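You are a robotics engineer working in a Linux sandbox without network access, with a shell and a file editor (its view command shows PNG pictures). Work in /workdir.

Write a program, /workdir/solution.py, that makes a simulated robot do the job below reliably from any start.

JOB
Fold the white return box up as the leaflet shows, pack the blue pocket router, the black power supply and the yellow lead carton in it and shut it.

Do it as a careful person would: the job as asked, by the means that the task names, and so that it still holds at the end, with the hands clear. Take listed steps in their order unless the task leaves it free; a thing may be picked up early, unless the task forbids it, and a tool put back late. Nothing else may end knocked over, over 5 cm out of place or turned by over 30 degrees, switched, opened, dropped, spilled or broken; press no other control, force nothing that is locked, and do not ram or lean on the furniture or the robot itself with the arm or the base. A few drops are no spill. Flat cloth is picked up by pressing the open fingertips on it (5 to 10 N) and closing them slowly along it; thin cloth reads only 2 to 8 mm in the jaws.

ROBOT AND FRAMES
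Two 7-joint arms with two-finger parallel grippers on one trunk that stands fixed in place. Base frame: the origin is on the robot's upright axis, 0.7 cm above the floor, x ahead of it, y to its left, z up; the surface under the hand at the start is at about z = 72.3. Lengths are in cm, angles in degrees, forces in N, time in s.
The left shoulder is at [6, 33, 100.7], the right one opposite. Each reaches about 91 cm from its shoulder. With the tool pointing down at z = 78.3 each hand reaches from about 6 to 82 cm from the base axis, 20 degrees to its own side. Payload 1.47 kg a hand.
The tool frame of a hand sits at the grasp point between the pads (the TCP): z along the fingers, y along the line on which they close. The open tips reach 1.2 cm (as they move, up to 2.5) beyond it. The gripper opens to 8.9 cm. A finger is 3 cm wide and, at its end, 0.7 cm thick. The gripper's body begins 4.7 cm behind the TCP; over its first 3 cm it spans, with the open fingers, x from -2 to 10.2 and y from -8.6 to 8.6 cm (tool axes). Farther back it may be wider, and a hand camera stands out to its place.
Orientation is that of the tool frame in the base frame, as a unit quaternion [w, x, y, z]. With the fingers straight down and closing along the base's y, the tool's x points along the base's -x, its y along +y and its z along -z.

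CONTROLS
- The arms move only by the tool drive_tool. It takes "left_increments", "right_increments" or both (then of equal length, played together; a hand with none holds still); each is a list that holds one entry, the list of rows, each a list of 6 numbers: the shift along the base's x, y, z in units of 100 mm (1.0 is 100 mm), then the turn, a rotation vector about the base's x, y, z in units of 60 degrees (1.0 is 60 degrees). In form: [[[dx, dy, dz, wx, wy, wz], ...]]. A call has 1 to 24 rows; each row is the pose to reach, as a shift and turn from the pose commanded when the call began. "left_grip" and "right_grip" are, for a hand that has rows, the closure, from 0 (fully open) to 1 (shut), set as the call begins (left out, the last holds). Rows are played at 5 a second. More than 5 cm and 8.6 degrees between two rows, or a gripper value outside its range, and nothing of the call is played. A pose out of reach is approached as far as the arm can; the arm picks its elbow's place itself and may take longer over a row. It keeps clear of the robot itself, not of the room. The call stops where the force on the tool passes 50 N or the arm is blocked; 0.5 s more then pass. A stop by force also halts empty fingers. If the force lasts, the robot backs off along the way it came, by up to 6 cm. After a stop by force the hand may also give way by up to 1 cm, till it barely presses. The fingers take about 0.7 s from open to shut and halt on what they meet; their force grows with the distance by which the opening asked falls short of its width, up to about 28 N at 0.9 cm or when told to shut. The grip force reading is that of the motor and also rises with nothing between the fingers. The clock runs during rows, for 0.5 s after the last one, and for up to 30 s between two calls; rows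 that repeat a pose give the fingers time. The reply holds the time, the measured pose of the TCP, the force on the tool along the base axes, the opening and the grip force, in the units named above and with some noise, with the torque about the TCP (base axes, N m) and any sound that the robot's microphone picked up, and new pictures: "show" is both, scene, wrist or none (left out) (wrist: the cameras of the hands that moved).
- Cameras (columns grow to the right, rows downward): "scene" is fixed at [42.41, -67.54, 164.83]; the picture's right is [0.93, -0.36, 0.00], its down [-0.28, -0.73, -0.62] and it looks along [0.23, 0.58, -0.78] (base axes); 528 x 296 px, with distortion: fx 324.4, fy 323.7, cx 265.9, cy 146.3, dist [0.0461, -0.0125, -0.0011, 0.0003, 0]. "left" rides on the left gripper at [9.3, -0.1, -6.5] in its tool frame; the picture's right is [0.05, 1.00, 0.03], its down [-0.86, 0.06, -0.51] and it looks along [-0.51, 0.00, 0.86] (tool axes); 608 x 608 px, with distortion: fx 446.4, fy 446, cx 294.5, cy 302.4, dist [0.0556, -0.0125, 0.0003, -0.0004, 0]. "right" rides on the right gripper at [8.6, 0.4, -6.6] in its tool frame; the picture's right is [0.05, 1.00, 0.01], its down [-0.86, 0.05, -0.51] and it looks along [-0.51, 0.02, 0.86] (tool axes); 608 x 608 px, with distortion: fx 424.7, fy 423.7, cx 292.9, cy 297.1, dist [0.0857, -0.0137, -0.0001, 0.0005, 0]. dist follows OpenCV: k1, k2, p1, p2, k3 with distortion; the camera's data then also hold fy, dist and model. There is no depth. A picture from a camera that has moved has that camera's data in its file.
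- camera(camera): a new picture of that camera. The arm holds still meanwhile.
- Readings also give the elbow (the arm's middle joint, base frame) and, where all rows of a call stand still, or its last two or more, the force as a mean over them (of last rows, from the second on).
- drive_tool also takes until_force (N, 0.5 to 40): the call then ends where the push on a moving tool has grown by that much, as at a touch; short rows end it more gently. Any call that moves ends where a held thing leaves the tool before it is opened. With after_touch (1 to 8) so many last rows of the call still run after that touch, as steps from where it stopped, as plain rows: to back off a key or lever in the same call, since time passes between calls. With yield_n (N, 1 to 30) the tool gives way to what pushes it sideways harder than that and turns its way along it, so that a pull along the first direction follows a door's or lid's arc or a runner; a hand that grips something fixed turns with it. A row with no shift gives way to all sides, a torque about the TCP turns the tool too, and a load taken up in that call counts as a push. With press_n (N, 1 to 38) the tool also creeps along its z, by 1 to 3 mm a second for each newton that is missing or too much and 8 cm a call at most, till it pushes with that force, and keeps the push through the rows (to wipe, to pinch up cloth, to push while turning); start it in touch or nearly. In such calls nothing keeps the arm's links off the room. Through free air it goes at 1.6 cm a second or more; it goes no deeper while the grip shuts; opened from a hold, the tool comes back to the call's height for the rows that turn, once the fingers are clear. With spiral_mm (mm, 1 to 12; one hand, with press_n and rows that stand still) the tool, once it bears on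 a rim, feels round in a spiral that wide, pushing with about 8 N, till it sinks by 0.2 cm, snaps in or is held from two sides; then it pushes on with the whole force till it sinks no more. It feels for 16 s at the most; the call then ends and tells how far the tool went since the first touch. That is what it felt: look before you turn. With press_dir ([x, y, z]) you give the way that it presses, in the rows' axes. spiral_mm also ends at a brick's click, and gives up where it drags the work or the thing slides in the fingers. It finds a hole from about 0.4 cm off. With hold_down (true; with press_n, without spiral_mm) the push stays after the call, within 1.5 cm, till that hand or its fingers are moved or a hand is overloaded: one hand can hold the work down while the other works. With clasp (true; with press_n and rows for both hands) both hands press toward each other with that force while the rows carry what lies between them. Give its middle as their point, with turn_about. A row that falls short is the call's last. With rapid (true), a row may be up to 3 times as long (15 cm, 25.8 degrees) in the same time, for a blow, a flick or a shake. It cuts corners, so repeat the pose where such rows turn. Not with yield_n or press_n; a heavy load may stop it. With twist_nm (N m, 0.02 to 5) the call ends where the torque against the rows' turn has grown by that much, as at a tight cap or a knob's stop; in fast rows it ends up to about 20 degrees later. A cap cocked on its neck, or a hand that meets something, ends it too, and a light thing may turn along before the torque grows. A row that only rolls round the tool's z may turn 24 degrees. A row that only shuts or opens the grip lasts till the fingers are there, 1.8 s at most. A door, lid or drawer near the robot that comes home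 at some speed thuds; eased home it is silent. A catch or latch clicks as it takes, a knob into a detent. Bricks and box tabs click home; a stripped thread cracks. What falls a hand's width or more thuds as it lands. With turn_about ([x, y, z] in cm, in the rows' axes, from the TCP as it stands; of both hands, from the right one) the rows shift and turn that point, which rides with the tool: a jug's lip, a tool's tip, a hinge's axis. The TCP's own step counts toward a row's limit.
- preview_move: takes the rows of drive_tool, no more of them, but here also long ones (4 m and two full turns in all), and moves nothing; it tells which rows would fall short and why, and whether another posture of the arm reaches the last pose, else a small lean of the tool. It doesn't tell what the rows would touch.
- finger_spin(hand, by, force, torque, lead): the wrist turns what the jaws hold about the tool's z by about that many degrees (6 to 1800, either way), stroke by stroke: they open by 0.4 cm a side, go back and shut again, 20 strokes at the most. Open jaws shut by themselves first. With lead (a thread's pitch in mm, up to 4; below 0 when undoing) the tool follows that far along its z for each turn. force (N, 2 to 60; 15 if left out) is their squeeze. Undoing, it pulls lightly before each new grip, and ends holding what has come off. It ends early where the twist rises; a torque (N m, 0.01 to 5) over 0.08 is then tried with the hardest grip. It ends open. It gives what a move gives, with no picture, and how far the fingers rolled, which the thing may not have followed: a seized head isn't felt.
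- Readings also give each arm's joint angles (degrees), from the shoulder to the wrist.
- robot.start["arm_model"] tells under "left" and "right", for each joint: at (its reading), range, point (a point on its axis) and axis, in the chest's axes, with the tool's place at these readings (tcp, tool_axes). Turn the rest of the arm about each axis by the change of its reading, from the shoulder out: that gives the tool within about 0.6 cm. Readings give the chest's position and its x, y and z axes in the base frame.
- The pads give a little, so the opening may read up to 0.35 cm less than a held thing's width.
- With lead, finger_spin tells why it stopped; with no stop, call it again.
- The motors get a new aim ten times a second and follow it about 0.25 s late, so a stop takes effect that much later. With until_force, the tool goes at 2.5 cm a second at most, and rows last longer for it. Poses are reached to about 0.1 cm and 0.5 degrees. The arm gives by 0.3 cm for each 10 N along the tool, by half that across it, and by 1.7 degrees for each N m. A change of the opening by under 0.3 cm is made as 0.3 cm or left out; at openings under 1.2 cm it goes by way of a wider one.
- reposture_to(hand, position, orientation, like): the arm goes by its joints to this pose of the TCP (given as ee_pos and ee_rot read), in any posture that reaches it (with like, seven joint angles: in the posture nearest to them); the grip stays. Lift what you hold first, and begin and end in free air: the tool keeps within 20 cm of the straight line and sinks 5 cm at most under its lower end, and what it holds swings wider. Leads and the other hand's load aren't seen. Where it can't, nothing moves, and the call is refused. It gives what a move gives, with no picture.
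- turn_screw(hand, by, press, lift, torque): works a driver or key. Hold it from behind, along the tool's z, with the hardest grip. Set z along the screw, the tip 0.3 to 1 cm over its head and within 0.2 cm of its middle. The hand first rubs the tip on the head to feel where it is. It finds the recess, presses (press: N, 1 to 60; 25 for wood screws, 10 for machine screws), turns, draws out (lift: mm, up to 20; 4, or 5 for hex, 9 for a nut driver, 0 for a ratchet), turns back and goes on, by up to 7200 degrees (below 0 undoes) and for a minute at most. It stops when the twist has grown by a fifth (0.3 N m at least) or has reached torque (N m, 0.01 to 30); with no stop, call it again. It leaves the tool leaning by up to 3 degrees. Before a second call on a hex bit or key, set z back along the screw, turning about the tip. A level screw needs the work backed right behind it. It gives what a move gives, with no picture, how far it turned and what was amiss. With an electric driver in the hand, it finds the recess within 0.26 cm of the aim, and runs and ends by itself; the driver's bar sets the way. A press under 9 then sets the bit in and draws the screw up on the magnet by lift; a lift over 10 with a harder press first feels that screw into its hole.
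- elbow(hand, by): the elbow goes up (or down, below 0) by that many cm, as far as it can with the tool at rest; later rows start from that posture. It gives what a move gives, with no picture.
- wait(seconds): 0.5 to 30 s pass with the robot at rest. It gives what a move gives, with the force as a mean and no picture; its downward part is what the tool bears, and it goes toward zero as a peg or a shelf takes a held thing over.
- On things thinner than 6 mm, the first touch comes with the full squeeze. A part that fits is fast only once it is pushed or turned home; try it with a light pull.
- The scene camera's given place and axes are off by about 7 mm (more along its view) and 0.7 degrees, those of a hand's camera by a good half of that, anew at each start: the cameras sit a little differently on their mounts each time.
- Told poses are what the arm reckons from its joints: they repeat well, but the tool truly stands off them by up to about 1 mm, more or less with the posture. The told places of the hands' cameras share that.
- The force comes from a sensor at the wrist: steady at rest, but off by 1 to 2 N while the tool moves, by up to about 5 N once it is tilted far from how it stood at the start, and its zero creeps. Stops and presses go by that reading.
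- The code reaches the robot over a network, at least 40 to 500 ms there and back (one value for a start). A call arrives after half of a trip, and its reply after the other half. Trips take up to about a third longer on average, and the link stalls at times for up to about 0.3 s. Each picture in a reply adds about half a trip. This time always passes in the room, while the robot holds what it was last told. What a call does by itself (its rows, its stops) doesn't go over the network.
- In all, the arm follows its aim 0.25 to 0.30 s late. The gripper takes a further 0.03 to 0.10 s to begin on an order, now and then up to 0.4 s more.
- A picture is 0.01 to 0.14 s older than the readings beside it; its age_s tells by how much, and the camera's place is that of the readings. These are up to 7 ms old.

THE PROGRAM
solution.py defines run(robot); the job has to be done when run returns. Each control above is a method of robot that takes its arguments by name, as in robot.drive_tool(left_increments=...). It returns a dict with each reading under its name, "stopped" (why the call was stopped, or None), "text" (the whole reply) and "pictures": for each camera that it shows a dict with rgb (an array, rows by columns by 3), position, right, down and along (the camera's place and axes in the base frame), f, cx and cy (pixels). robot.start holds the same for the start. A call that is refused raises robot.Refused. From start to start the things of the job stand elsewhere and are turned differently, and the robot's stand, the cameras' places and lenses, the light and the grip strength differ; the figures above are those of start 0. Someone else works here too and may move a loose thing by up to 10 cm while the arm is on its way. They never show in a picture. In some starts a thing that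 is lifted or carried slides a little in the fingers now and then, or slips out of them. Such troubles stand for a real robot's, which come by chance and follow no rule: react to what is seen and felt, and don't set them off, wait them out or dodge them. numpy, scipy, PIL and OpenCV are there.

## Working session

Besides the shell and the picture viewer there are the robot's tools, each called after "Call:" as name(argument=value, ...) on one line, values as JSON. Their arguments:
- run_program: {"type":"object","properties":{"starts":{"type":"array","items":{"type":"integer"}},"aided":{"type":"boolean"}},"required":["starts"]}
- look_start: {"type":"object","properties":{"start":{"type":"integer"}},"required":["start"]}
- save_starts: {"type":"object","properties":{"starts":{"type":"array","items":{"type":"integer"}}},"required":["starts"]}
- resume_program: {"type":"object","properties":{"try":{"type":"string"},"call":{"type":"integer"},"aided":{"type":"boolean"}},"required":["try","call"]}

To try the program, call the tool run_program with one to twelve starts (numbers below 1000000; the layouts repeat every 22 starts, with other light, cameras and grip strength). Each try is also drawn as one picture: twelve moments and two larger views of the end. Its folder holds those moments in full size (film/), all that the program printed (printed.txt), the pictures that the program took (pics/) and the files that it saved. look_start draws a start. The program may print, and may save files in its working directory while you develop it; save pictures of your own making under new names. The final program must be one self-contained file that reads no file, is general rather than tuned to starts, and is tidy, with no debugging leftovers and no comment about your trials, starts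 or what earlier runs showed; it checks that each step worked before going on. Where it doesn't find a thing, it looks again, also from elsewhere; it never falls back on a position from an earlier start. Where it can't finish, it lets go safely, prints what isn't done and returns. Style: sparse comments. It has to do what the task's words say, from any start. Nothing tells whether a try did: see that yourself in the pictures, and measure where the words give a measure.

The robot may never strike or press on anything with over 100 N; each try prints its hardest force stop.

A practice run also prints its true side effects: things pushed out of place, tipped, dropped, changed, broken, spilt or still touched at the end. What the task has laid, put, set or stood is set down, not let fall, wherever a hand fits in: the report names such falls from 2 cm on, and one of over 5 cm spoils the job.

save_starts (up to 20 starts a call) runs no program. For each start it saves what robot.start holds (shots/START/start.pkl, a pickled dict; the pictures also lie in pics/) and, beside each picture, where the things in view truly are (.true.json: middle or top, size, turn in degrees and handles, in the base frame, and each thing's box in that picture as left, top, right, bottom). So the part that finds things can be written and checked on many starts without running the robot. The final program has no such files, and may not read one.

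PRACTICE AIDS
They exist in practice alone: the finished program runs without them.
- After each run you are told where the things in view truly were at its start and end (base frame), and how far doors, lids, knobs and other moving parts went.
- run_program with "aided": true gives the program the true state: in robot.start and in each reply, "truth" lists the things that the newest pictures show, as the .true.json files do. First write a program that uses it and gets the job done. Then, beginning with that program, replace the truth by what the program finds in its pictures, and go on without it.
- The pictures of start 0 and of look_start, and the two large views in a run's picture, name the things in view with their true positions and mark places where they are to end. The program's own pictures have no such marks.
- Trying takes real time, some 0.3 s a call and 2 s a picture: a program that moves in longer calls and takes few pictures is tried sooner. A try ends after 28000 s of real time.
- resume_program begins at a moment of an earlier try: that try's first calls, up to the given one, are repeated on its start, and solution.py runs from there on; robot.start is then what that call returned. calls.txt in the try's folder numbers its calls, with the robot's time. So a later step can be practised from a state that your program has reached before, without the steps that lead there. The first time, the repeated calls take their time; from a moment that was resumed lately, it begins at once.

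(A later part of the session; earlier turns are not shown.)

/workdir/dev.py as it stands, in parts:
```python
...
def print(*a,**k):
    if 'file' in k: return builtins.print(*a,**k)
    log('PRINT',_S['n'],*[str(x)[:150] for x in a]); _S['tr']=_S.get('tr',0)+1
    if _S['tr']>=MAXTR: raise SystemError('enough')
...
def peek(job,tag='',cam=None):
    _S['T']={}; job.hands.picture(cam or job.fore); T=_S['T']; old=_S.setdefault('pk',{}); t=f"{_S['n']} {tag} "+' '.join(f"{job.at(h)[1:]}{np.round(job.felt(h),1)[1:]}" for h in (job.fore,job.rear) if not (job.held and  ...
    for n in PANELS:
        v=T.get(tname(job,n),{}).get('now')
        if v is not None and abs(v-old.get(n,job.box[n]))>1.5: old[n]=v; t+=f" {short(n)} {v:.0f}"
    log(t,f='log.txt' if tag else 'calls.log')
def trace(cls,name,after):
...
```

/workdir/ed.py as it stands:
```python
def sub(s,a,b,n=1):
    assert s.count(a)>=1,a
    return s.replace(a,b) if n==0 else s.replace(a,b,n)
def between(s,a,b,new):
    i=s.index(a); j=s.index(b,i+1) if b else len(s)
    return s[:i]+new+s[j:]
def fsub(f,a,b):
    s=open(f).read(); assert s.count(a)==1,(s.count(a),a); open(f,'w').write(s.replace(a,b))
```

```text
truly, at the start (base frame, cm): white return box middle [57.1, 6.0, 73.5], turned 38.0 degrees; blue pocket router middle [58.5, 51.3, 74.5], turned -66.0 degrees; white return box inside top [57.0, 6.2, 73.7], turned 38.0 degrees; black power supply middle [57.1, -19.2, 74.6], turned 50.0 degrees; yellow lead carton middle [65.3, -28.3, 74.5], turned 58.0 degrees; white return box left front ear middle [53.8, -10.1, 73.5], turned to -0.0 degrees (shut 90.0, open 0.0); white return box lid middle [44.5, 22.3, 73.5], turned to -0.0 degrees (shut 90.0, open 0.0); white return box lid flap middle [38.6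, 29.8, 73.5], turned to 0.0 degrees (shut 90.0, open 0.0); white return box back wall middle [50.6, 14.4, 73.5], turned to -0.0 degrees (shut 90.0, open 0.0); white return box right lid wing middle [53.4, 29.6, 73.5], turned to 0.0 degrees (shut 90.0, open 0.0); white return box left lid wing middle [35.2, 15.4, 73.5], turned to 0.0 degrees (shut 90.0, open 0.0); white return box left side middle [47.2, -1.6, 73.5], turned to 0.0 degrees (shut 90.0, open 0.0); white return box right back ear middle [60.5, 22.0, 73.5], turned to 0.0 degrees (shut 90.0, open 0.0); white return box left back ear middle [40.8, 6.6, 73.5], turned to 0.0 degrees (shut 90.0, open 0.0); white return box inner wall middle [66.8, -6.5, 73.5], turned to -0.0 degrees (shut 90.0, open 0.0); white return box wall top middle [65.2, -4.4, 73.5], turned to -0.0 degrees (shut 90.0, open 0.0)
truly, at the end (base frame, cm): white return box wall top middle [52.8, -17.6, 78.2], turned to 88.8 degrees (shut 90.0, open 0.0); white return box front wall middle [52.8, -17.9, 75.9], turned to 89.4 degrees (shut 90.0, open 0.0); white return box inner wall middle [52.8, -17.2, 75.9], turned to 90.3 degrees (shut 90.0, open 0.0); white return box lid flap middle [52.7, -16.8, 75.6], turned to 86.6 degrees (shut 90.0, open 0.0); white return box lid middle [51.9, -9.2, 77.9], turned to 93.4 degrees (shut 90.0, open 0.0); white return box right lid wing middle [61.5, -8.5, 76.1], turned to 92.8 degrees (shut 90.0, open 0.0); white return box left lid wing middle [42.4, -10.4, 76.1], turned to 92.0 degrees (shut 90.0, open 0.0); white return box right side middle [62.1, -8.7, 75.9], turned to 89.5 degrees (shut 90.0, open 0.0); white return box left side middle [41.9, -10.8, 75.9], turned to 89.5 degrees (shut 90.0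, open 0.0); white return box back wall middle [51.2, -1.6, 75.9], turned to 89.1 degrees (shut 90.0, open 0.0)
truly, parts that move: white return box left front ear turns from 90 (shut) to 0 (open) degrees: -0 at the start, -28 to 158.5 on the way, 89.6 at the end; white return box lid turns from 90 (shut) to 0 (open) degrees: -0 at the start, -0.8 to 93.4 on the way, 93.4 at the end; white return box lid flap turns from 90 (shut) to 0 (open) degrees: 0 at the start, 0 to 119 on the way, 86.6 at the end; white return box back wall turns from 90 (shut) to 0 (open) degrees: -0 at the start, -0 to 90.5 on the way, 89.1 at the end; white return box right lid wing turns from 90 (shut) to 0 (open) degrees: 0 at the start, 0 to 169.3 on the way, 92.8 at the end; white return box left lid wing turns from 90 (shut) to 0 (open) degrees: 0 at the start, 0 to 167.6 on the way, 92 at the end; white return box left side turns from 90 (shut) to 0 (open) degrees: 0 at the start, 0 to 146.7 on the way, 89.5 at the end; white return box right back ear turns from 90 (shut) to 0 (open) degrees: 0 at the start, -27.9 to 156.2 on the way, 89.5 at the end

start 1004: the program ran to its end; ended at 984 s after 450 calls; force stops 0; side effects: none; picture: runs/073_start1004/film.png
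truly, at the start (base frame, cm): white return box middle [56.1, -15.3, 73.7], turned 1.0 degrees; blue pocket router middle [57.5, -40.9, 74.7], turned -146.0 degrees; white return box inside top [56.1, -15.1, 73.8], turned 1.0 degrees; black power supply middle [66.4, 29.4, 74.7], turned -154.0 degrees; yellow lead carton middle [46.5, -48.5, 74.7], turned -57.0 degrees; white return box left lid wing middle [44.2, 5.4, 73.7], turned to 0.0 degrees (shut 90.0, open 0.0); white return box lid middle [55.7, 5.3, 73.7], turned to 0.0 degrees (shut 90.0, open 0.0); white return box lid flap middle [55.5, 14.8, 73.7], turned to 0.0 degrees (shut 90.0, open 0.0); white return box left back ear middle [43.4, -5.0, 73.7], turned to 0.0 degrees (shut 90.0, open 0.0); white return box back wall middle [55.9, -4.7, 73.7], turned to -0.0 degrees (shut 90.0, open 0.0); white return box right lid wing middle [67.2, 5.8, 73.7], turned to 0.0 degrees (shut 90.0, open 0.0); white return box inner wall middle [56.4, -31.1, 73.7], turned to 0.0 degrees (shut 90.0, open 0.0); white return box left front ear middle [43.8, -26.2, 73.7], turned to -0.0 degrees (shut 90.0, open 0.0); white return box wall top middle [56.3, -28.5, 73.7], turned to -0.0 degrees (shut 90.0, open 0.0); white return box front wall middle [56.3, -25.8, 73.7], turned to -0.0 degrees (shut 90.0, open 0.0); white return box right back ear middle [68.4, -4.6, 73.7], turned to 0.0 degrees (shut 90.0, open 0.0)
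truly, at the end (base frame, cm): white return box wall top middle [51.6, -17.0, 78.4], turned to 89.9 degrees (shut 90.0, open 0.0); white return box front wall middle [51.6, -17.3, 76.0], turned to 89.4 degrees (shut 90.0, open 0.0); white return box inner wall middle [51.6, -16.6, 76.1], turned to 89.2 degrees (shut 90.0, open 0.0); white return box lid flap middle [51.7, -16.2, 75.8], turned to 86.7 degrees (shut 90.0, open 0.0); white return box lid middle [52.2, -8.6, 78.0], turned to 93.3 degrees (shut 90.0, open 0.0); white return box right lid wing middle [61.8, -9.5, 76.2], turned to 93.4 degrees (shut 90.0, open 0.0); white return box left lid wing middle [42.6, -8.1, 76.2], turned to 92.2 degrees (shut 90.0, open 0.0); white return box right side middle [62.3, -9.9, 76.0], turned to 89.5 degrees (shut 90.0, open 0.0); white return box left side middle [42.0, -8.4, 76.0], turned to 89.5 degrees (shut 90.0, open 0.0); white return box back wall middle [52.8, -1.0, 76.0], turned to 89.1 degrees (shut 90.0, open 0.0)
truly, parts that move: white return box left lid wing turns from 90 (shut) to 0 (open) degrees: 0 at the start, 0 to 166.9 on the way, 92.2 at the end; white return box lid turns from 90 (shut) to 0 (open) degrees: 0 at the start, -0.8 to 93.3 on the way, 93.3 at the end; white return box lid flap turns from 90 (shut) to 0 (open) degrees: 0 at the start, 0 to 120.5 on the way, 86.7 at the end; white return box left back ear turns from 90 (shut) to 0 (open) degrees: 0 at the start, -37.3 to 156.8 on the way, 89.5 at the end; white return box back wall turns from 90 (shut) to 0 (open) degrees: -0 at the start, -0 to 90.5 on the way, 89.1 at the end; white return box right lid wing turns from 90 (shut) to 0 (open) degrees: 0 at the start, 0 to 170 on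 the way, 93.4 at the end; white return box inner wall turns from 90 (shut) to 0 (open) degrees: 0 at the start, 0 to 108.9 on the way, 89.2 at the end; white return box left front ear turns from 90 (shut) to 0 (open) degrees: -0 at the start, -37.4 to 158.3 on the way, 89.6 at the end

start 1005: the program ran to its end; ended at 1014 s after 473 calls; force stops 0; side effects: none; picture: runs/073_start1005/film.png
truly, at the start (base frame, cm): white return box middle [63.3, -22.5, 73.5], turned -15.0 degrees; blue pocket router middle [65.3, 33.9, 74.4], turned 131.0 degrees; white return box inside top [63.3, -22.3, 73.6], turned -15.0 degrees; black power supply middle [50.6, -45.4, 74.5], turned 107.0 degrees; yellow lead carton middle [65.2, -47.7, 74.5], turned -151.0 degrees; white return box left lid wing middle [57.4, 0.6, 73.5], turned to 0.0 degrees (shut 90.0, open 0.0); white return box inner wall middle [59.3, -37.8, 73.5], turned to 0.0 degrees (shut 90.0, open 0.0); white return box left front ear middle [48.5, -29.7, 73.5], turned to -0.0 degrees (shut 90.0, open 0.0); white return box wall top middle [59.9, -35.2, 73.5], turned to -0.0 degrees (shut 90.0, open 0.0); white return box left back ear middle [53.8, -9.2, 73.5], turned to 0.0 degrees (shut 90.0, open 0.0); white return box front wall middle [60.6, -32.6, 73.5], turned to -0.0 degrees (shut 90.0, open 0.0); white return box lid middle [68.4, -2.6, 73.5], turned to 0.0 degrees (shut 90.0, open 0.0); white return box lid flap middle [70.9, 6.7, 73.5], turned to 0.0 degrees (shut 90.0, open 0.0); white return box left side middle [51.2, -19.3, 73.5], turned to 0.0 degrees (shut 90.0, open 0.0); white return box back wall middle [65.9, -12.3, 73.5], turned to -0.0 degrees (shut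 90.0, open 0.0); white return box right front ear middle [72.7, -36.0, 73.5], turned to -0.0 degrees (shut 90.0, open 0.0)
truly, at the end (base frame, cm): white return box wall top middle [61.3, -13.7, 78.2], turned to 88.4 degrees (shut 90.0, open 0.0); white return box lid flap middle [61.4, -12.9, 76.2], turned to 86.5 degrees (shut 90.0, open 0.0); white return box front wall middle [61.3, -14.1, 75.9], turned to 89.4 degrees (shut 90.0, open 0.0); white return box inner wall middle [61.4, -13.4, 75.9], turned to 90.7 degrees (shut 90.0, open 0.0); white return box lid middle [62.4, -5.2, 78.1], turned to 93.0 degrees (shut 90.0, open 0.0); white return box right lid wing middle [71.9, -6.8, 76.3], turned to 93.0 degrees (shut 90.0, open 0.0); white return box left lid wing middle [52.9, -4.3, 76.3], turned to 92.9 degrees (shut 90.0, open 0.0); white return box right side middle [72.4, -7.3, 75.9], turned to 89.5 degrees (shut 90.0, open 0.0); white return box left side middle [52.3, -4.6, 75.9], turned to 89.5 degrees (shut 90.0, open 0.0); white return box back wall middle [63.4, 2.2, 75.9], turned to 87.3 degrees (shut 90.0, open 0.0)
truly, parts that move: white return box left lid wing turns from 90 (shut) to 0 (open) degrees: 0 at the start, 0 to 169.4 on the way, 92.9 at the end; white return box inner wall turns from 90 (shut) to 0 (open) degrees: 0 at the start, 0 to 108.9 on the way, 90.7 at the end; white return box left front ear turns from 90 (shut) to 0 (open) degrees: -0 at the start, -42.9 to 157.8 on the way, 89.6 at the end; white return box wall top turns from 90 (shut) to 0 (open) degrees: -0 at the start, -0 to 98.1 on the way, 88.4 at the end; white return box left back ear turns from 90 (shut) to 0 (open) degrees: 0 at the start, -42.9 to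 158.4 on the way, 89.4 at the end; white return box front wall turns from 90 (shut) to 0 (open) degrees: -0 at the start, -0 to 90.6 on the way, 89.4 at the end; white return box lid turns from 90 (shut) to 0 (open) degrees: 0 at the start, -0.8 to 93.3 on the way, 93 at the end; white return box lid flap turns from 90 (shut) to 0 (open) degrees: 0 at the start, 0 to 124.9 on the way, 86.5 at the end

start 1006: the program ran to its end; ended at 1112 s after 493 calls; force stops 0; side effects: none; picture: runs/073_start1006/film.png
truly, at the start (base frame, cm): white return box middle [58.9, 12.7, 72.3], turned 136.0 degrees; blue pocket router middle [60.0, -29.3, 73.3], turned -98.0 degrees; white return box inside top [58.8, 12.6, 72.4], turned 136.0 degrees; black power supply middle [75.7, -10.1, 73.3], turned 35.0 degrees; yellow lead carton middle [48.0, 47.8, 73.3], turned 110.0 degrees; white return box lid flap middle [38.1, -9.1, 72.3], turned to -0.0 degrees (shut 90.0, open 0.0); white return box left lid wing middle [52.8, -10.3, 72.3], turned to 0.0 degrees (shut 90.0, open 0.0); white return box lid middle [44.7, -2.2, 72.3], turned to -0.0 degrees (shut 90.0, open 0.0); white return box left back ear middle [60.7, -3.5, 72.3], turned to 0.0 degrees (shut 90.0, open 0.0); white return box right side middle [49.9, 21.3, 72.3], turned to 0.0 degrees (shut 90.0, open 0.0); white return box back wall middle [51.6, 5.1, 72.3], turned to -0.0 degrees (shut 90.0, open 0.0); white return box right lid wing middle [36.2, 5.6, 72.3], turned to 0.0 degrees (shut 90.0, open 0.0); white return box right front ear middle [57.3, 29.1, 72.3], turned to -0.0 degrees (shut 90.0, open 0.0); white return box right back ear middle [42.7, 13.8, 72.3], turned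 to 0.0 degrees (shut 90.0, open 0.0); white return box front wall middle [66.2, 20.3, 72.3], turned to -0.0 degrees (shut 90.0, open 0.0); white return box left side middle [68.0, 4.0, 72.3], turned to 0.0 degrees (shut 90.0, open 0.0)
truly, at the end (base frame, cm): white return box wall top middle [51.5, 17.2, 77.0], turned to 88.5 degrees (shut 90.0, open 0.0); white return box front wall middle [51.5, 17.5, 74.7], turned to 89.4 degrees (shut 90.0, open 0.0); white return box inner wall middle [51.6, 16.8, 74.7], turned to 90.6 degrees (shut 90.0, open 0.0); white return box lid middle [52.1, 8.8, 76.7], turned to 93.4 degrees (shut 90.0, open 0.0); white return box left lid wing middle [61.7, 9.7, 74.9], turned to 94.4 degrees (shut 90.0, open 0.0); white return box right lid wing middle [42.6, 8.3, 74.9], turned to 93.9 degrees (shut 90.0, open 0.0); white return box left side middle [62.2, 10.1, 74.7], turned to 89.5 degrees (shut 90.0, open 0.0); white return box right side middle [42.0, 8.6, 74.7], turned to 89.5 degrees (shut 90.0, open 0.0); white return box back wall middle [52.7, 1.2, 74.7], turned to 89.1 degrees (shut 90.0, open 0.0)
truly, parts that move: white return box lid flap turns from 90 (shut) to 0 (open) degrees: -0 at the start, -0 to 121.7 on the way, 86.6 at the end; white return box left lid wing turns from 90 (shut) to 0 (open) degrees: 0 at the start, 0 to 170.9 on the way, 94.4 at the end; white return box lid turns from 90 (shut) to 0 (open) degrees: -0 at the start, -0.8 to 93.4 on the way, 93.4 at the end; white return box left back ear turns from 90 (shut) to 0 (open) degrees: 0 at the start, -27.9 to 156 on the way, 89.5 at the end; white return box right side turns from 90 (shut) to 0 (open) degrees: 0 at the start, 0 to 148.8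 on the way, 89.5 at the end; white return box back wall turns from 90 (shut) to 0 (open) degrees: -0 at the start, -0 to 90.5 on the way, 89.1 at the end; white return box right lid wing turns from 90 (shut) to 0 (open) degrees: 0 at the start, 0 to 170.1 on the way, 93.9 at the end; white return box right front ear turns from 90 (shut) to 0 (open) degrees: -0 at the start, -37.7 to 157.5 on the way, 89.6 at the end

start 1007: the program ran to its end; ended at 646 s after 292 calls; force stops 3, the hardest at 58 N; side effects: none; picture: runs/073_start1007/film.png
truly, at the start (base frame, cm): white return box middle [56.5, 15.6, 72.4], turned -174.0 degrees; blue pocket router middle [48.5, -26.4, 73.3], turned -143.0 degrees; white return box inside top [56.5, 15.5, 72.5], turned -174.0 degrees; black power supply middle [61.3, 44.9, 73.5], turned -22.0 degrees; yellow lead carton middle [60.9, -24.1, 73.3], turned 72.0 degrees; white return box right front ear middle [43.0, 25.1, 72.4], turned to -0.0 degrees (shut 90.0, open 0.0); white return box wall top middle [55.1, 28.8, 72.4], turned to -0.0 degrees (shut 90.0, open 0.0); white return box inner wall middle [54.9, 31.4, 72.4], turned to 0.0 degrees (shut 90.0, open 0.0); white return box front wall middle [55.4, 26.1, 72.4], turned to -0.0 degrees (shut 90.0, open 0.0); white return box right side middle [44.0, 14.4, 72.4], turned to 0.0 degrees (shut 90.0, open 0.0); white return box right lid wing middle [47.1, -6.3, 72.4], turned to 0.0 degrees (shut 90.0, open 0.0); white return box left front ear middle [67.8, 27.6, 72.4], turned to -0.0 degrees (shut 90.0, open 0.0); white return box lid flap middle [59.5, -14.3, 72.4], turned to 0.0 degrees (shut 90.0, open 0.0); white return box right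 back ear middle [45.1, 3.9, 72.4], turned to 0.0 degrees (shut 90.0, open 0.0); white return box lid middle [58.5, -4.8, 72.4], turned to 0.0 degrees (shut 90.0, open 0.0); white return box back wall middle [57.5, 5.2, 72.4], turned to -0.0 degrees (shut 90.0, open 0.0)
truly, at the end (base frame, cm): white return box middle [51.5, 4.5, 72.4], turned 179.0 degrees; blue pocket router middle [49.2, -38.8, 73.3], turned -143.0 degrees; white return box inside top [51.5, 4.3, 72.5], turned 179.0 degrees; black power supply middle [61.3, 44.9, 73.5], turned -22.0 degrees; yellow lead carton middle [65.9, -32.6, 73.3], turned 72.0 degrees; white return box inner wall middle [51.6, 13.9, 79.6], turned to 2.6 degrees (shut 90.0, open 0.0); white return box wall top middle [51.6, 14.5, 77.0], turned to 34.3 degrees (shut 90.0, open 0.0); white return box front wall middle [51.6, 13.6, 74.6], turned to 65.9 degrees (shut 90.0, open 0.0); white return box left front ear middle [59.6, 12.1, 75.5], turned to 90.9 degrees (shut 90.0, open 0.0); white return box left back ear middle [59.7, -3.9, 75.4], turned to 80.9 degrees (shut 90.0, open 0.0); white return box right back ear middle [43.0, -3.6, 75.4], turned to 81.8 degrees (shut 90.0, open 0.0); white return box right front ear middle [43.5, 12.3, 75.5], turned to 91.7 degrees (shut 90.0, open 0.0); white return box back wall middle [51.3, -6.1, 72.4], turned to -0.0 degrees (shut 90.0, open 0.0); white return box left side middle [62.3, 4.3, 74.7], turned to 72.8 degrees (shut 90.0, open 0.0); white return box right side middle [40.6, 4.7, 74.7], turned to 72.9 degrees (shut 90.0, open 0.0); white return box lid middle [51.1, -16.1, 72.4], turned to -0.0 degrees (shut 90.0, open 0.0)
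truly, parts that move: white return box right front ear turns from 90 (shut) to 0 (open) degrees: -0 at the start, -27.9 to 157.4 on the way, 91.7 at the end; white return box wall top turns from 90 (shut) to 0 (open) degrees: -0 at the start, -0.1 to 63.8 on the way, 34.3 at the end; white return box inner wall turns from 90 (shut) to 0 (open) degrees: 0 at the start, 0 to 15 on the way, 2.6 at the end; white return box front wall turns from 90 (shut) to 0 (open) degrees: -0 at the start, -0 to 120.1 on the way, 65.9 at the end; white return box right side turns from 90 (shut) to 0 (open) degrees: 0 at the start, 0 to 146.4 on the way, 72.9 at the end; white return box right lid wing turns from 90 (shut) to 0 (open) degrees: 0 at the start, 0 to 0 on the way, 0 at the end; white return box left front ear turns from 90 (shut) to 0 (open) degrees: -0 at the start, -27.9 to 159.1 on the way, 90.9 at the end; white return box lid flap turns from 90 (shut) to 0 (open) degrees: 0 at the start, 0 to 0 on the way, 0 at the end
Trouble: the top of the front wall does not go down
Trouble: stopped in row 10 (right hand): the force on the tool passed its limit at 50 N (the readings are from after the stop); the commanded pose is now the measured one
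Trouble: stopped in row 21 (left hand): the force on the tool passed its limit at 55 N (the readings are from after the stop); the commanded pose is now the measured one
Trouble: stopped in row 19 (left hand): the force on the tool passed its limit at 58 N (the readings are from after the stop); the commanded pose is now the measured one
Not done: fold the front wall, raise the back wall, fold the wings, fold the flap, stand the box on its bottom, pack the things, shut the lid, leave the box wholly on the table, draw the hands back

start 1008: the program ran to its end; ended at 1004 s after 504 calls; force stops 0; side effects: none; picture: runs/073_start1008/film.png
truly, at the start (base frame, cm): white return box middle [59.4, 4.7, 73.3], turned -179.0 degrees; blue pocket router middle [53.5, -33.3, 74.2], turned -115.0 degrees; white return box inside top [59.4, 4.5, 73.4], turned -179.0 degrees; black power supply middle [54.0, -50.9, 74.2], turned -174.0 degrees; yellow lead carton middle [52.7, 35.4, 74.3], turned -82.0 degrees; white return box right front ear middle [46.7, 15.3, 73.3], turned to -0.0 degrees (shut 90.0, open 0.0); white return box right side middle [46.9, 4.5, 73.3], turned to 0.0 degrees (shut 90.0, open 0.0); white return box right lid wing middle [48.1, -16.3, 73.3], turned to 0.0 degrees (shut 90.0, open 0.0); white return box front wall middle [59.3, 15.2, 73.3], turned to -0.0 degrees (shut 90.0, open 0.0); white return box wall top middle [59.2, 17.9, 73.3], turned to -0.0 degrees (shut 90.0, open 0.0); white return box inner wall middle [59.2, 20.5, 73.3], turned to 0.0 degrees (shut 90.0, open 0.0); white return box right back ear middle [47.0, -5.9, 73.3], turned to 0.0 degrees (shut 90.0, open 0.0); white return box lid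 flap middle [59.7, -25.4, 73.3], turned to 0.0 degrees (shut 90.0, open 0.0); white return box lid middle [59.6, -15.9, 73.3], turned to 0.0 degrees (shut 90.0, open 0.0); white return box back wall middle [59.5, -5.9, 73.3], turned to -0.0 degrees (shut 90.0, open 0.0); white return box left front ear middle [71.8, 15.6, 73.3], turned to -0.0 degrees (shut 90.0, open 0.0)
truly, at the end (base frame, cm): white return box wall top middle [52.5, 17.0, 78.0], turned to 89.2 degrees (shut 90.0, open 0.0); white return box front wall middle [52.5, 17.3, 75.7], turned to 89.4 degrees (shut 90.0, open 0.0); white return box inner wall middle [52.5, 16.6, 75.7], turned to 90.0 degrees (shut 90.0, open 0.0); white return box lid middle [52.1, 8.6, 77.7], turned to 93.0 degrees (shut 90.0, open 0.0); white return box right lid wing middle [42.5, 9.2, 75.9], turned to 92.2 degrees (shut 90.0, open 0.0); white return box left lid wing middle [61.8, 8.4, 75.9], turned to 92.9 degrees (shut 90.0, open 0.0); white return box right side middle [42.0, 9.5, 75.7], turned to 89.5 degrees (shut 90.0, open 0.0); white return box left side middle [62.3, 8.7, 75.7], turned to 89.5 degrees (shut 90.0, open 0.0); white return box back wall middle [51.8, 1.0, 75.7], turned to 89.5 degrees (shut 90.0, open 0.0)
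truly, parts that move: white return box right front ear turns from 90 (shut) to 0 (open) degrees: -0 at the start, -34.8 to 158.5 on the way, 89.6 at the end; white return box right side turns from 90 (shut) to 0 (open) degrees: 0 at the start, 0 to 148.1 on the way, 89.5 at the end; white return box right lid wing turns from 90 (shut) to 0 (open) degrees: 0 at the start, 0 to 168.4 on the way, 92.2 at the end; white return box front wall turns from 90 (shut) to 0 (open) degrees: -0 at the start, -0 to 90.6 on the way, 89.4 at the end; white return box wall top turns from 90 (shut) to 0 (open) degrees: -0 at the start, -0.1 to 98 on the way, 89.2 at the end; white return box inner wall turns from 90 (shut) to 0 (open) degrees: 0 at the start, 0 to 107.8 on the way, 90 at the end; white return box right back ear turns from 90 (shut) to 0 (open) degrees: 0 at the start, -34.8 to 158.1 on the way, 89.5 at the end; white return box lid flap turns from 90 (shut) to 0 (open) degrees: 0 at the start, 0 to 122.2 on the way, 87.1 at the end

start 1009: the program ran to its end; ended at 995 s after 502 calls; force stops 0; side effects: none; picture: runs/073_start1009/film.png
truly, at the start (base frame, cm): white return box middle [60.2, -1.1, 73.0], turned -16.0 degrees; blue pocket router middle [60.2, -29.0, 74.1], turned 73.0 degrees; white return box inside top [60.2, -1.0, 73.2], turned -16.0 degrees; black power supply middle [59.6, 39.1, 74.0], turned 101.0 degrees; yellow lead carton middle [77.9, -36.8, 74.0], turned -137.0 degrees; white return box left back ear middle [51.0, 12.3, 73.0], turned to 0.0 degrees (shut 90.0, open 0.0); white return box left lid wing middle [54.7, 22.0, 73.0], turned to 0.0 degrees (shut 90.0, open 0.0); white return box left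 side middle [48.1, 2.3, 73.0], turned to 0.0 degrees (shut 90.0, open 0.0); white return box back wall middle [63.0, 9.0, 73.0], turned to -0.0 degrees (shut 90.0, open 0.0); white return box lid middle [65.7, 18.6, 73.0], turned to 0.0 degrees (shut 90.0, open 0.0); white return box left front ear middle [45.3, -8.1, 73.0], turned to -0.0 degrees (shut 90.0, open 0.0); white return box inner wall middle [55.9, -16.4, 73.0], turned to 0.0 degrees (shut 90.0, open 0.0); white return box wall top middle [56.6, -13.9, 73.0], turned to -0.0 degrees (shut 90.0, open 0.0); white return box front wall middle [57.4, -11.3, 73.0], turned to -0.0 degrees (shut 90.0, open 0.0); white return box lid flap middle [68.3, 27.8, 73.0], turned to 0.0 degrees (shut 90.0, open 0.0); white return box right back ear middle [75.1, 5.6, 73.0], turned to 0.0 degrees (shut 90.0, open 0.0)
truly, at the end (base frame, cm): white return box wall top middle [55.4, -16.9, 77.7], turned to 89.1 degrees (shut 90.0, open 0.0); white return box front wall middle [55.4, -17.3, 75.4], turned to 89.4 degrees (shut 90.0, open 0.0); white return box inner wall middle [55.4, -16.6, 75.4], turned to 90.1 degrees (shut 90.0, open 0.0); white return box lid flap middle [55.4, -16.1, 75.1], turned to 86.0 degrees (shut 90.0, open 0.0); white return box lid middle [55.7, -8.5, 77.4], turned to 93.9 degrees (shut 90.0, open 0.0); white return box left lid wing middle [46.1, -8.4, 75.6], turned to 92.3 degrees (shut 90.0, open 0.0); white return box right lid wing middle [65.3, -9.0, 75.6], turned to 92.9 degrees (shut 90.0, open 0.0); white return box left side middle [45.5, -8.7, 75.4], turned to 89.5 degrees (shut 90.0, open 0.0); white return box right side middle [65.8, -9.5, 75.4], turned to 89.5 degrees (shut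 90.0, open 0.0); white return box back wall middle [56.0, -0.9, 75.4], turned to 88.5 degrees (shut 90.0, open 0.0)
truly, parts that move: white return box left back ear turns from 90 (shut) to 0 (open) degrees: 0 at the start, -31.6 to 155.1 on the way, 89.5 at the end; white return box left lid wing turns from 90 (shut) to 0 (open) degrees: 0 at the start, 0 to 168.5 on the way, 92.3 at the end; white return box left side turns from 90 (shut) to 0 (open) degrees: 0 at the start, 0 to 147.4 on the way, 89.5 at the end; white return box back wall turns from 90 (shut) to 0 (open) degrees: -0 at the start, -0 to 90.5 on the way, 88.5 at the end; white return box lid turns from 90 (shut) to 0 (open) degrees: 0 at the start, -0.8 to 93.9 on the way, 93.9 at the end; white return box left front ear turns from 90 (shut) to 0 (open) degrees: -0 at the start, -31.6 to 158.9 on the way, 89.6 at the end; white return box inner wall turns from 90 (shut) to 0 (open) degrees: 0 at the start, 0 to 108.7 on the way, 90.1 at the end; white return box wall top turns from 90 (shut) to 0 (open) degrees: -0 at the start, -0.1 to 98 on the way, 89.1 at the end
Trouble: stopped in row 5 (left hand): the held thing left the tool; the commanded pose is now the measured one

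start 1010: the program ran to its end; ended at 1237 s after 518 calls; force stops 0; side effects: none; picture: runs/073_start1010/film.png
truly, at the start (base frame, cm): white return box middle [58.9, -8.0, 72.9], turned 1.0 degrees; blue pocket router middle [76.1, 37.7, 73.8], turned -34.0 degrees; white return box inside top [58.9, -7.8, 73.1], turned 1.0 degrees; black power supply middle [54.2, -32.8, 73.8], turned 34.0 degrees; yellow lead carton middle [84.0, -28.7, 73.9], turned -141.0 degrees; white return box inner wall middle [59.3, -23.9, 72.9], turned to 0.0 degrees (shut 90.0, open 0.0); white return box left lid wing middle [46.9, 12.5, 72.9], turned to 0.0 degrees (shut 90.0, open 0.0); white return box wall top middle [59.3, -21.2, 72.9], turned to -0.0 degrees (shut 90.0, open 0.0); white return box left back ear middle [46.2, 2.1, 72.9], turned to 0.0 degrees (shut 90.0, open 0.0); white return box left front ear middle [46.7, -19.1, 72.9], turned to -0.0 degrees (shut 90.0, open 0.0); white return box front wall middle [59.2, -18.5, 72.9], turned to -0.0 degrees (shut 90.0, open 0.0); white return box lid middle [58.4, 12.5, 72.9], turned to 0.0 degrees (shut 90.0, open 0.0); white return box back wall middle [58.7, 2.5, 72.9], turned to -0.0 degrees (shut 90.0, open 0.0); white return box lid flap middle [58.2, 22.1, 72.9], turned to 0.0 degrees (shut 90.0, open 0.0); white return box left side middle [46.4, -8.3, 72.9], turned to 0.0 degrees (shut 90.0, open 0.0); white return box right front ear middle [71.7, -18.4, 72.9], turned to -0.0 degrees (shut 90.0, open 0.0)
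truly, at the end (base frame, cm): white return box middle [56.0, -9.6, 72.9], turned 6.0 degrees; white return box wall top middle [56.8, -17.4, 77.6], turned to 90.3 degrees (shut 90.0, open 0.0); white return box front wall middle [56.8, -17.7, 75.3], turned to 89.4 degrees (shut 90.0, open 0.0); white return box inner wall middle [56.8, -17.0, 75.3], turned to 88.8 degrees (shut 90.0, open 0.0); white return box lid flap middle [56.7, -16.6, 75.0], turned to 85.6 degrees (shut 90.0, open 0.0); white return box lid middle [55.9, -8.9, 77.3], turned to 94.2 degrees (shut 90.0, open 0.0); white return box right lid wing middle [65.4, -8.2, 75.5], turned to 95.8 degrees (shut 90.0, open 0.0); white return box left lid wing middle [46.4, -10.1, 75.5], turned to 94.3 degrees (shut 90.0, open 0.0); white return box right side middle [66.1, -8.5, 75.3], turned to 89.6 degrees (shut 90.0, open 0.0); white return box left side middle [45.9, -10.6, 75.3], turned to 89.6 degrees (shut 90.0, open 0.0); white return box back wall middle [55.2, -1.4, 75.3], turned to 88.3 degrees (shut 90.0, open 0.0)
truly, parts that move: white return box inner wall turns from 90 (shut) to 0 (open) degrees: 0 at the start, 0 to 109.1 on the way, 88.8 at the end; white return box left lid wing turns from 90 (shut) to 0 (open) degrees: 0 at the start, 0 to 169.2 on the way, 94.3 at the end; white return box wall top turns from 90 (shut) to 0 (open) degrees: -0 at the start, -0.1 to 98.1 on the way, 90.3 at the end; white return box left back ear turns from 90 (shut) to 0 (open) degrees: 0 at the start, -36 to 157.2 on the way, 89.5 at the end; white return box left front ear turns from 90 (shut) to 0 (open) degrees: -0 at the start, -36 to 158.7 on the way, 89.6 at the end; white return box front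 wall turns from 90 (shut) to 0 (open) degrees: -0 at the start, -0 to 91.3 on the way, 89.4 at the end; white return box lid turns from 90 (shut) to 0 (open) degrees: 0 at the start, -0.7 to 94.2 on the way, 94.2 at the end; white return box back wall turns from 90 (shut) to 0 (open) degrees: -0 at the start, -0 to 90.5 on the way, 88.3 at the end
```

```bash
cd /workdir && cp solution.py solution_073.py && python3 - <<'E'
from ed import fsub
fsub('dev.py',"trace(Packer,'notice',after_notice)","""PEEK={'raise_front','press_top','roll_inner_wall','raise_rolled_front'}
def after_go(job,r,h,*a,**k):
    f=[f.name for f in traceback.extract_stack() if f.name not in('traced','after_go')][-1]
    if f in PEEK and any(w.force is not None for w in a): peek(job,f)
trace(Bench,'go',after_go)
trace(Packer,'notice',after_notice)""")
E
./B dev; sed -n '215,240p' runs/073_start1007/calls.txt | tr '\n' ';'
```

```text
215 459.1 s camera;216 461.9 s drive_tool;217 465.8 s drive_tool;218 466.9 s drive_tool;219 470.0 s drive_tool;220 471.4 s drive_tool;221 471.6 s camera;222 471.8 s camera;223 475.5 s drive_tool;224 478.9 s drive_tool;225 482.1 s drive_tool;226 485.9 s drive_tool;227 490.9 s drive_tool;228 493.6 s drive_tool;229 496.5 s drive_tool;230 499.4 s drive_tool;231 502.3 s drive_tool;232 504.1 s drive_tool;233 505.6 s drive_tool;234 507.3 s drive_tool;235 509.2 s drive_tool;236 511.1 s drive_tool;237 511.3 s camera;238 511.6 s camera;239 522.9 s drive_tool;240 526.8 s drive_tool;
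```

Call:
run_program(starts=[1007], aided=true)

```text
start 1007: the program ran to its end; ended at 1056 s after 516 calls; force stops 0; side effects: none; picture: runs/074_start1007/film.png
truly, at the start (base frame, cm): white return box middle [56.5, 15.6, 72.4], turned -174.0 degrees; blue pocket router middle [48.5, -26.4, 73.3], turned -143.0 degrees; white return box inside top [56.5, 15.5, 72.5], turned -174.0 degrees; black power supply middle [61.3, 44.9, 73.5], turned -22.0 degrees; yellow lead carton middle [60.9, -24.1, 73.3], turned 72.0 degrees; white return box right front ear middle [43.0, 25.1, 72.4], turned to -0.0 degrees (shut 90.0, open 0.0); white return box wall top middle [55.1, 28.8, 72.4], turned to -0.0 degrees (shut 90.0, open 0.0); white return box inner wall middle [54.9, 31.4, 72.4], turned to 0.0 degrees (shut 90.0, open 0.0); white return box front wall middle [55.4, 26.1, 72.4], turned to -0.0 degrees (shut 90.0, open 0.0); white return box right side middle [44.0, 14.4, 72.4], turned to 0.0 degrees (shut 90.0, open 0.0); white return box right lid wing middle [47.1, -6.3, 72.4], turned to 0.0 degrees (shut 90.0, open 0.0); white return box left front ear middle [67.8, 27.6, 72.4], turned to -0.0 degrees (shut 90.0, open 0.0); white return box lid flap middle [59.5, -14.3, 72.4], turned to 0.0 degrees (shut 90.0, open 0.0); white return box right back ear middle [45.1, 3.9, 72.4], turned to 0.0 degrees (shut 90.0, open 0.0); white return box lid middle [58.5, -4.8, 72.4], turned to 0.0 degrees (shut 90.0, open 0.0); white return box back wall middle [57.5, 5.2, 72.4], turned to -0.0 degrees (shut 90.0, open 0.0)
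truly, at the end (base frame, cm): white return box wall top middle [51.2, 17.0, 77.1], turned to 87.9 degrees (shut 90.0, open 0.0); white return box front wall middle [51.2, 17.3, 74.8], turned to 89.4 degrees (shut 90.0, open 0.0); white return box inner wall middle [51.2, 16.6, 74.8], turned to 91.2 degrees (shut 90.0, open 0.0); white return box lid flap middle [51.2, 16.1, 74.5], turned to 84.7 degrees (shut 90.0, open 0.0); white return box lid middle [51.3, 8.4, 76.8], turned to 95.0 degrees (shut 90.0, open 0.0); white return box right lid wing middle [41.6, 8.6, 74.9], turned to 91.9 degrees (shut 90.0, open 0.0); white return box left lid wing middle [60.9, 8.7, 74.9], turned to 91.7 degrees (shut 90.0, open 0.0); white return box right side middle [41.1, 9.0, 74.8], turned to 89.7 degrees (shut 90.0, open 0.0); white return box left side middle [61.4, 9.2, 74.8], turned to 89.7 degrees (shut 90.0, open 0.0); white return box back wall middle [51.3, 0.9, 74.8], turned to 87.5 degrees (shut 90.0, open 0.0)
truly, parts that move: white return box right front ear turns from 90 (shut) to 0 (open) degrees: -0 at the start, -27.9 to 158.3 on the way, 89.6 at the end; white return box wall top turns from 90 (shut) to 0 (open) degrees: -0 at the start, -0 to 98.1 on the way, 87.9 at the end; white return box inner wall turns from 90 (shut) to 0 (open) degrees: 0 at the start, 0 to 108.4 on the way, 91.2 at the end; white return box front wall turns from 90 (shut) to 0 (open) degrees: -0 at the start, -0 to 91.1 on the way, 89.4 at the end; white return box right side turns from 90 (shut) to 0 (open) degrees: 0 at the start, 0 to 146.7 on the way, 89.7 at the end; white return box right lid wing turns from 90 (shut) to 0 (open) degrees: 0 at the start, 0 to 167.8 on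 the way, 91.9 at the end; white return box left front ear turns from 90 (shut) to 0 (open) degrees: -0 at the start, -27.9 to 156 on the way, 89.6 at the end; white return box lid flap turns from 90 (shut) to 0 (open) degrees: 0 at the start, 0 to 122 on the way, 84.7 at the end
```

```bash
cd /workdir && ./L 074 | grep -v "True\|False" | cut -c1-200 | sed -n 1,45p
```

```text
## runs/074_start1007 516 1055.5 s drive_tool
21 survey t41 q0.89 (56.5,15.7,-84.3) err[.04 -.08 .11]0.10
edge [40.4 . 72.36] .2
66 lay_out t114 q0.86 (56.5,15.7,-84.3) err[.07 -.08 .11]0.14
75 lay_out t129 q0.89 (52.1,9.5,-88.9) err[.1 -.07 .11]0.08
84 lay_out t142 q0.86 (51.5,9.0,-89.7) err[.01 -.04 .11]0.13
87 lay_out t144 q0.87 (51.5,9.0,-89.7) err[.03 -.06 .11]0.14
112 fold_sides t220 q0.88 (51.4,9.0,-89.7) err[.09 -.04 .11]0.10 side+ 87/88 fear+ -13/-13 bear+ -13
119 hold t234 q0.85 (51.5,9.0,-89.6) err[.12 -.07 .11]0.12 bear+ -13/-13
132 fold_sides t288 q0.78 (51.5,9.0,-89.7) err[.1 -.1 .11]0.11 side- 87/88 fear- -12/-13 bear- -14/-13
147 fold_ear t317 q0.81 (51.3,9.1,-89.6) err[. -.12 .11]-.02 side+ 82/82 fear+ 79/82
155 fold_ear t335 q0.81 (51.2,9.1,-89.6) err[-.12 -.13 .11]-.13 side- 86/84 fear- 81/83
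161 fold_ears t343 q0.74 (51.3,9.1,-89.4) err[.02 -.11 .11]-.05
168 hold t355 q0.89 (51.4,9.0,-89.6) err[.06 -.01 .11]0.04 side- 83/84
176 fold_ear t374 q0.88 (51.4,8.9,-89.6) err[.05 .01 .11]0.04 bear+ 84/82
187 fold_ear t410 q0.80 (51.4,9.0,-89.7) err[.09 -.02 .11]0.09 bear- 84/82
193 fold_ears t418 q0.77 (51.3,9.1,-89.4) err[.03 -.11 .11]-.04
200 hold t430 q0.79 (51.2,9.1,-89.6) err[-.09 -.14 .11]-.11 bear+ 81/82 side- 86/84
214 fold_front t455 q0.75 (51.3,9.1,-89.4) err[.03 -.27 .11]-.03 top 16/8 inner 0/6
225 raise_front [-13.31 4.6][-4.1 1.3] front 47 top 16 inner 10 bear+ 82 side- 84 bear- 82
227 raise_front [-9.44 6.7][-2.2 2.5] front 86 top 13 inner 9 fear+ 89 fear- 89
229 raise_front [-8.01 5.53][.7 13.6] front 91 top 51 inner 15 fear+ 97 fear- 97
231 press_top [-8.05 4.82][-.1 22.2] front 88 top 87 inner 8 side+ 88 fear+ 94 side- 88 fear- 94
233 roll_inner_wall [-3.85 1.32][2.5 4.7] front 90 top 98 inner 53 side+ 90 fear+ 90 side- 90 fear- 90
 ! 247 press_wall:1045 F[-.28 -7.53 4.78][-2.9 -2.5 23.1] B[.05 5.14 .74][.4 .5 27.3] {heard: click, click}
255 fold_front t534 q0.82 (51.3,9.1,-89.5) err[-.01 -.06 .11]-.04 front 90/89 top 90/88 inner 90/91 side+ 90/90 fear+ 90/90 side- 90/90 fear- 90/90
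273 loosen_back t567 q0.77 (51.3,9.2,-89.5) err[-.01 -.05 .11]-.05 back 19/19
280 hold t579 q0.69 (51.3,9.3,-89.6) err[-.02 -.18 .11]0.07 bear- 81/82
294 raise_back t603 q0.75 (51.3,9.2,-89.5) back 34 bear- 85
302 hold t621 q0.64 (51.3,9.1,-89.5) err[.08 -.01 .11] base 31 back 0/32 bear- 85/83
318 fold_wings t652 q0.63 (51.3,9.1,-89.5) err[.07 -.04 .11] wing+ 91/92
325 lid_pinned t664 q0.77 (51.3,9.1,-89.5)
343 fold_wings t698 q0.67 (51.2,9.1,-89.4) err[-.01 -.04 .11] wing- 93/92
350 lid_pinned t711 q0.73 (51.2,9.1,-89.5)
374 fold_flap t756 q0.78 (51.2,9.0,-89.4) err[-.02 .03 .11]-.07 flap 67/66
381 lid_pinned t768 q0.72 (51.3,9.1,-89.5) bear+ 84
387 rock_forward t781 q0.64 (51.3,9.3,-89.4) base 0 back 32 bear+ 85/84
394 rock_forward t793 q0.66 (51.3,9.3,-89.5)
418 pack t840 q0.64 (51.3,9.3,-89.5)
 ! 429 carry:1408 F[5.97 -15.04 7.34][.2 .2 -.3] g-1.00 w3.6 .0 {stopped: stopped in row 12 (left hand): the held thing left the tool; the commanded pose is now the measured }
PRINT 429 Trouble: stopped in row 12 (left hand): the held thing left the tool; the commanded pose is now the measured one
437 carry_out t872 q0.66 (51.3,9.3,-89.4) bear+ 89
462 pack t915 q0.65 (51.3,9.3,-89.5)
486 pack t960 q0.67 (51.3,9.3,-89.4)
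514 shut_lid t1035 q0.59 (51.3,9.2,-89.6) err[.07 -.07 .11]0.04 back 88/88 lid 95/95 flap 66/85 bear- 90
```

```bash
cd /workdir && cat > probe.py <<'E'
def run(robot):
    s=robot.start
    T={}
    for c in ('left','right'):
        T.update({t['name'].replace('white return box ',''):t for t in robot.camera(camera=c)['truth']})
    print({k:t['now'] for k,t in T.items() if t.get('now')},T['front wall']['pivot'],[(s[h+'_ee_pos'],s[h+'_contact_force']) for h in ('left','right')])
E
cp probe.py solution.py; ./C 074_start1007 221 233 170
```

```text
221 hold t467 q0.81 (51.3,9.2,-89.6) err[-.08 -.33 .11]-.10
222 raise_front:1006 F[-.13 -20.41 .54][-.2 -. .4] B[.06 5.2 .74][.6 -1.6 27.1] 
223 raise_front:1008 F[-.04 -16.74 3.48][-1.4 -2.4 -.1] B[.06 5.21 .73][-.1 1.3 28.2] 
224 raise_front:1008 F[.06 -13.31 4.6][-.6 -4.1 1.3] B[.07 5.21 .73][-.1 1.4 28.2] 
226 raise_front:1009 F[. -9.44 6.7][.1 -2.2 2.5] B[.06 5.22 .73][.2 . 27.8] 
228 raise_front:1010 F[-.03 -8.01 5.53][-.5 .7 13.6] B[.06 5.23 .74][.2 -.5 27.4] 
230 press_top:1018 F[-.04 -8.05 4.82][.7 -.1 22.2] B[.05 5.22 .74][1.4 -3.3 26.] 
232 roll_inner_wall:1023 F[-.02 -3.85 1.32][.2 2.5 4.7] B[.05 5.24 .73][.8 -3. 26.7] 
```

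Call:
resume_program(try="073_start1007", call=226, aided=true)

```text
start 1007: the program ran to its end; ended at 487 s after 2 calls; force stops 0; side effects: return box is still touched; return box inner is still touched; picture: runs/075_start1007/film.png
truly, at the start (base frame, cm): white return box middle [56.5, 15.6, 72.4], turned -174.0 degrees; blue pocket router middle [48.5, -26.4, 73.3], turned -143.0 degrees; white return box inside top [56.5, 15.5, 72.5], turned -174.0 degrees; black power supply middle [61.3, 44.9, 73.5], turned -22.0 degrees; yellow lead carton middle [60.9, -24.1, 73.3], turned 72.0 degrees; white return box right front ear middle [43.0, 25.1, 72.4], turned to -0.0 degrees (shut 90.0, open 0.0); white return box wall top middle [55.1, 28.8, 72.4], turned to -0.0 degrees (shut 90.0, open 0.0); white return box inner wall middle [54.9, 31.4, 72.4], turned to 0.0 degrees (shut 90.0, open 0.0); white return box front wall middle [55.4, 26.1, 72.4], turned to -0.0 degrees (shut 90.0, open 0.0); white return box right side middle [44.0, 14.4, 72.4], turned to 0.0 degrees (shut 90.0, open 0.0); white return box right lid wing middle [47.1, -6.3, 72.4], turned to 0.0 degrees (shut 90.0, open 0.0); white return box left front ear middle [67.8, 27.6, 72.4], turned to -0.0 degrees (shut 90.0, open 0.0); white return box lid flap middle [59.5, -14.3, 72.4], turned to 0.0 degrees (shut 90.0, open 0.0); white return box right back ear middle [45.1, 3.9, 72.4], turned to 0.0 degrees (shut 90.0, open 0.0); white return box lid middle [58.5, -4.8, 72.4], turned to 0.0 degrees (shut 90.0, open 0.0); white return box back wall middle [57.5, 5.2, 72.4], turned to -0.0 degrees (shut 90.0, open 0.0)
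truly, at the end (base frame, cm): white return box middle [51.6, 8.9, 72.4], turned -180.0 degrees; black power supply middle [61.3, 44.9, 73.5], turned -22.0 degrees; yellow lead carton middle [65.9, -32.6, 73.3], turned 72.0 degrees; white return box inner wall middle [51.6, 16.7, 80.0], turned to 5.5 degrees (shut 90.0, open 0.0); white return box wall top middle [51.6, 17.4, 77.4], turned to 16.0 degrees (shut 90.0, open 0.0); white return box back wall middle [51.7, -1.7, 72.4], turned to 0.0 degrees (shut 90.0, open 0.0); white return box front wall middle [51.6, 17.2, 74.7], turned to 84.4 degrees (shut 90.0, open 0.0); white return box right back ear middle [43.8, 0.6, 75.0], turned to 82.3 degrees (shut 90.0, open 0.0); white return box left back ear middle [59.5, 0.7, 75.1], turned to 81.4 degrees (shut 90.0, open 0.0); white return box right front ear middle [44.0, 16.7, 75.1], turned to 88.6 degrees (shut 90.0, open 0.0); white return box left front ear middle [59.1, 16.8, 75.1], turned to 88.6 degrees (shut 90.0, open 0.0); white return box right side middle [41.2, 8.8, 74.7], turned to 83.2 degrees (shut 90.0, open 0.0); white return box left side middle [62.1, 8.9, 74.7], turned to 82.5 degrees (shut 90.0, open 0.0); white return box lid middle [51.7, -11.7, 72.4], turned to -0.0 degrees (shut 90.0, open 0.0); white return box right lid wing middle [40.2, -12.0, 72.4], turned to 0.0 degrees (shut 90.0, open 0.0); white return box left lid wing middle [63.2, -11.9, 72.4], turned to 0.0 degrees (shut 90.0, open 0.0)
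truly, parts that move: white return box right front ear turns from 90 (shut) to 0 (open) degrees: -0 at the start, -27.9 to 157.4 on the way, 88.6 at the end; white return box wall top turns from 90 (shut) to 0 (open) degrees: -0 at the start, -0.1 to 27 on the way, 16 at the end; white return box inner wall turns from 90 (shut) to 0 (open) degrees: 0 at the start, 0 to 15 on the way, 5.5 at the end; white return box front wall turns from 90 (shut) to 0 (open) degrees: -0 at the start, -0 to 84.4 on the way, 84.4 at the end; white return box right side turns from 90 (shut) to 0 (open) degrees: 0 at the start, 0 to 146.4 on the way, 83.2 at the end; white return box right lid wing turns from 90 (shut) to 0 (open) degrees: 0 at the start, 0 to 0 on the way, 0 at the end; white return box left front ear turns from 90 (shut) to 0 (open) degrees: -0 at the start, -27.9 to 159.1 on the way, 88.6 at the end; white return box lid flap turns from 90 (shut) to 0 (open) degrees: 0 at the start, 0 to 0 on the way, 0 at the end
{'inner wall': 5.5, 'wall top': 16.0, 'front wall': 84.4, 'right back ear': 82.3, 'left back ear': 81.4, 'right front ear': 88.6, 'left front ear': 88.6, 'right side': 83.2, 'left side': 82.5} [51.6, 17.0, 72.4] [([51.51, 18.69, 81.55], [0.4, 1.9, 1.8]), ([51.57, 2.92, 75.31], [0.3, 0.3, 28.6])]
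```

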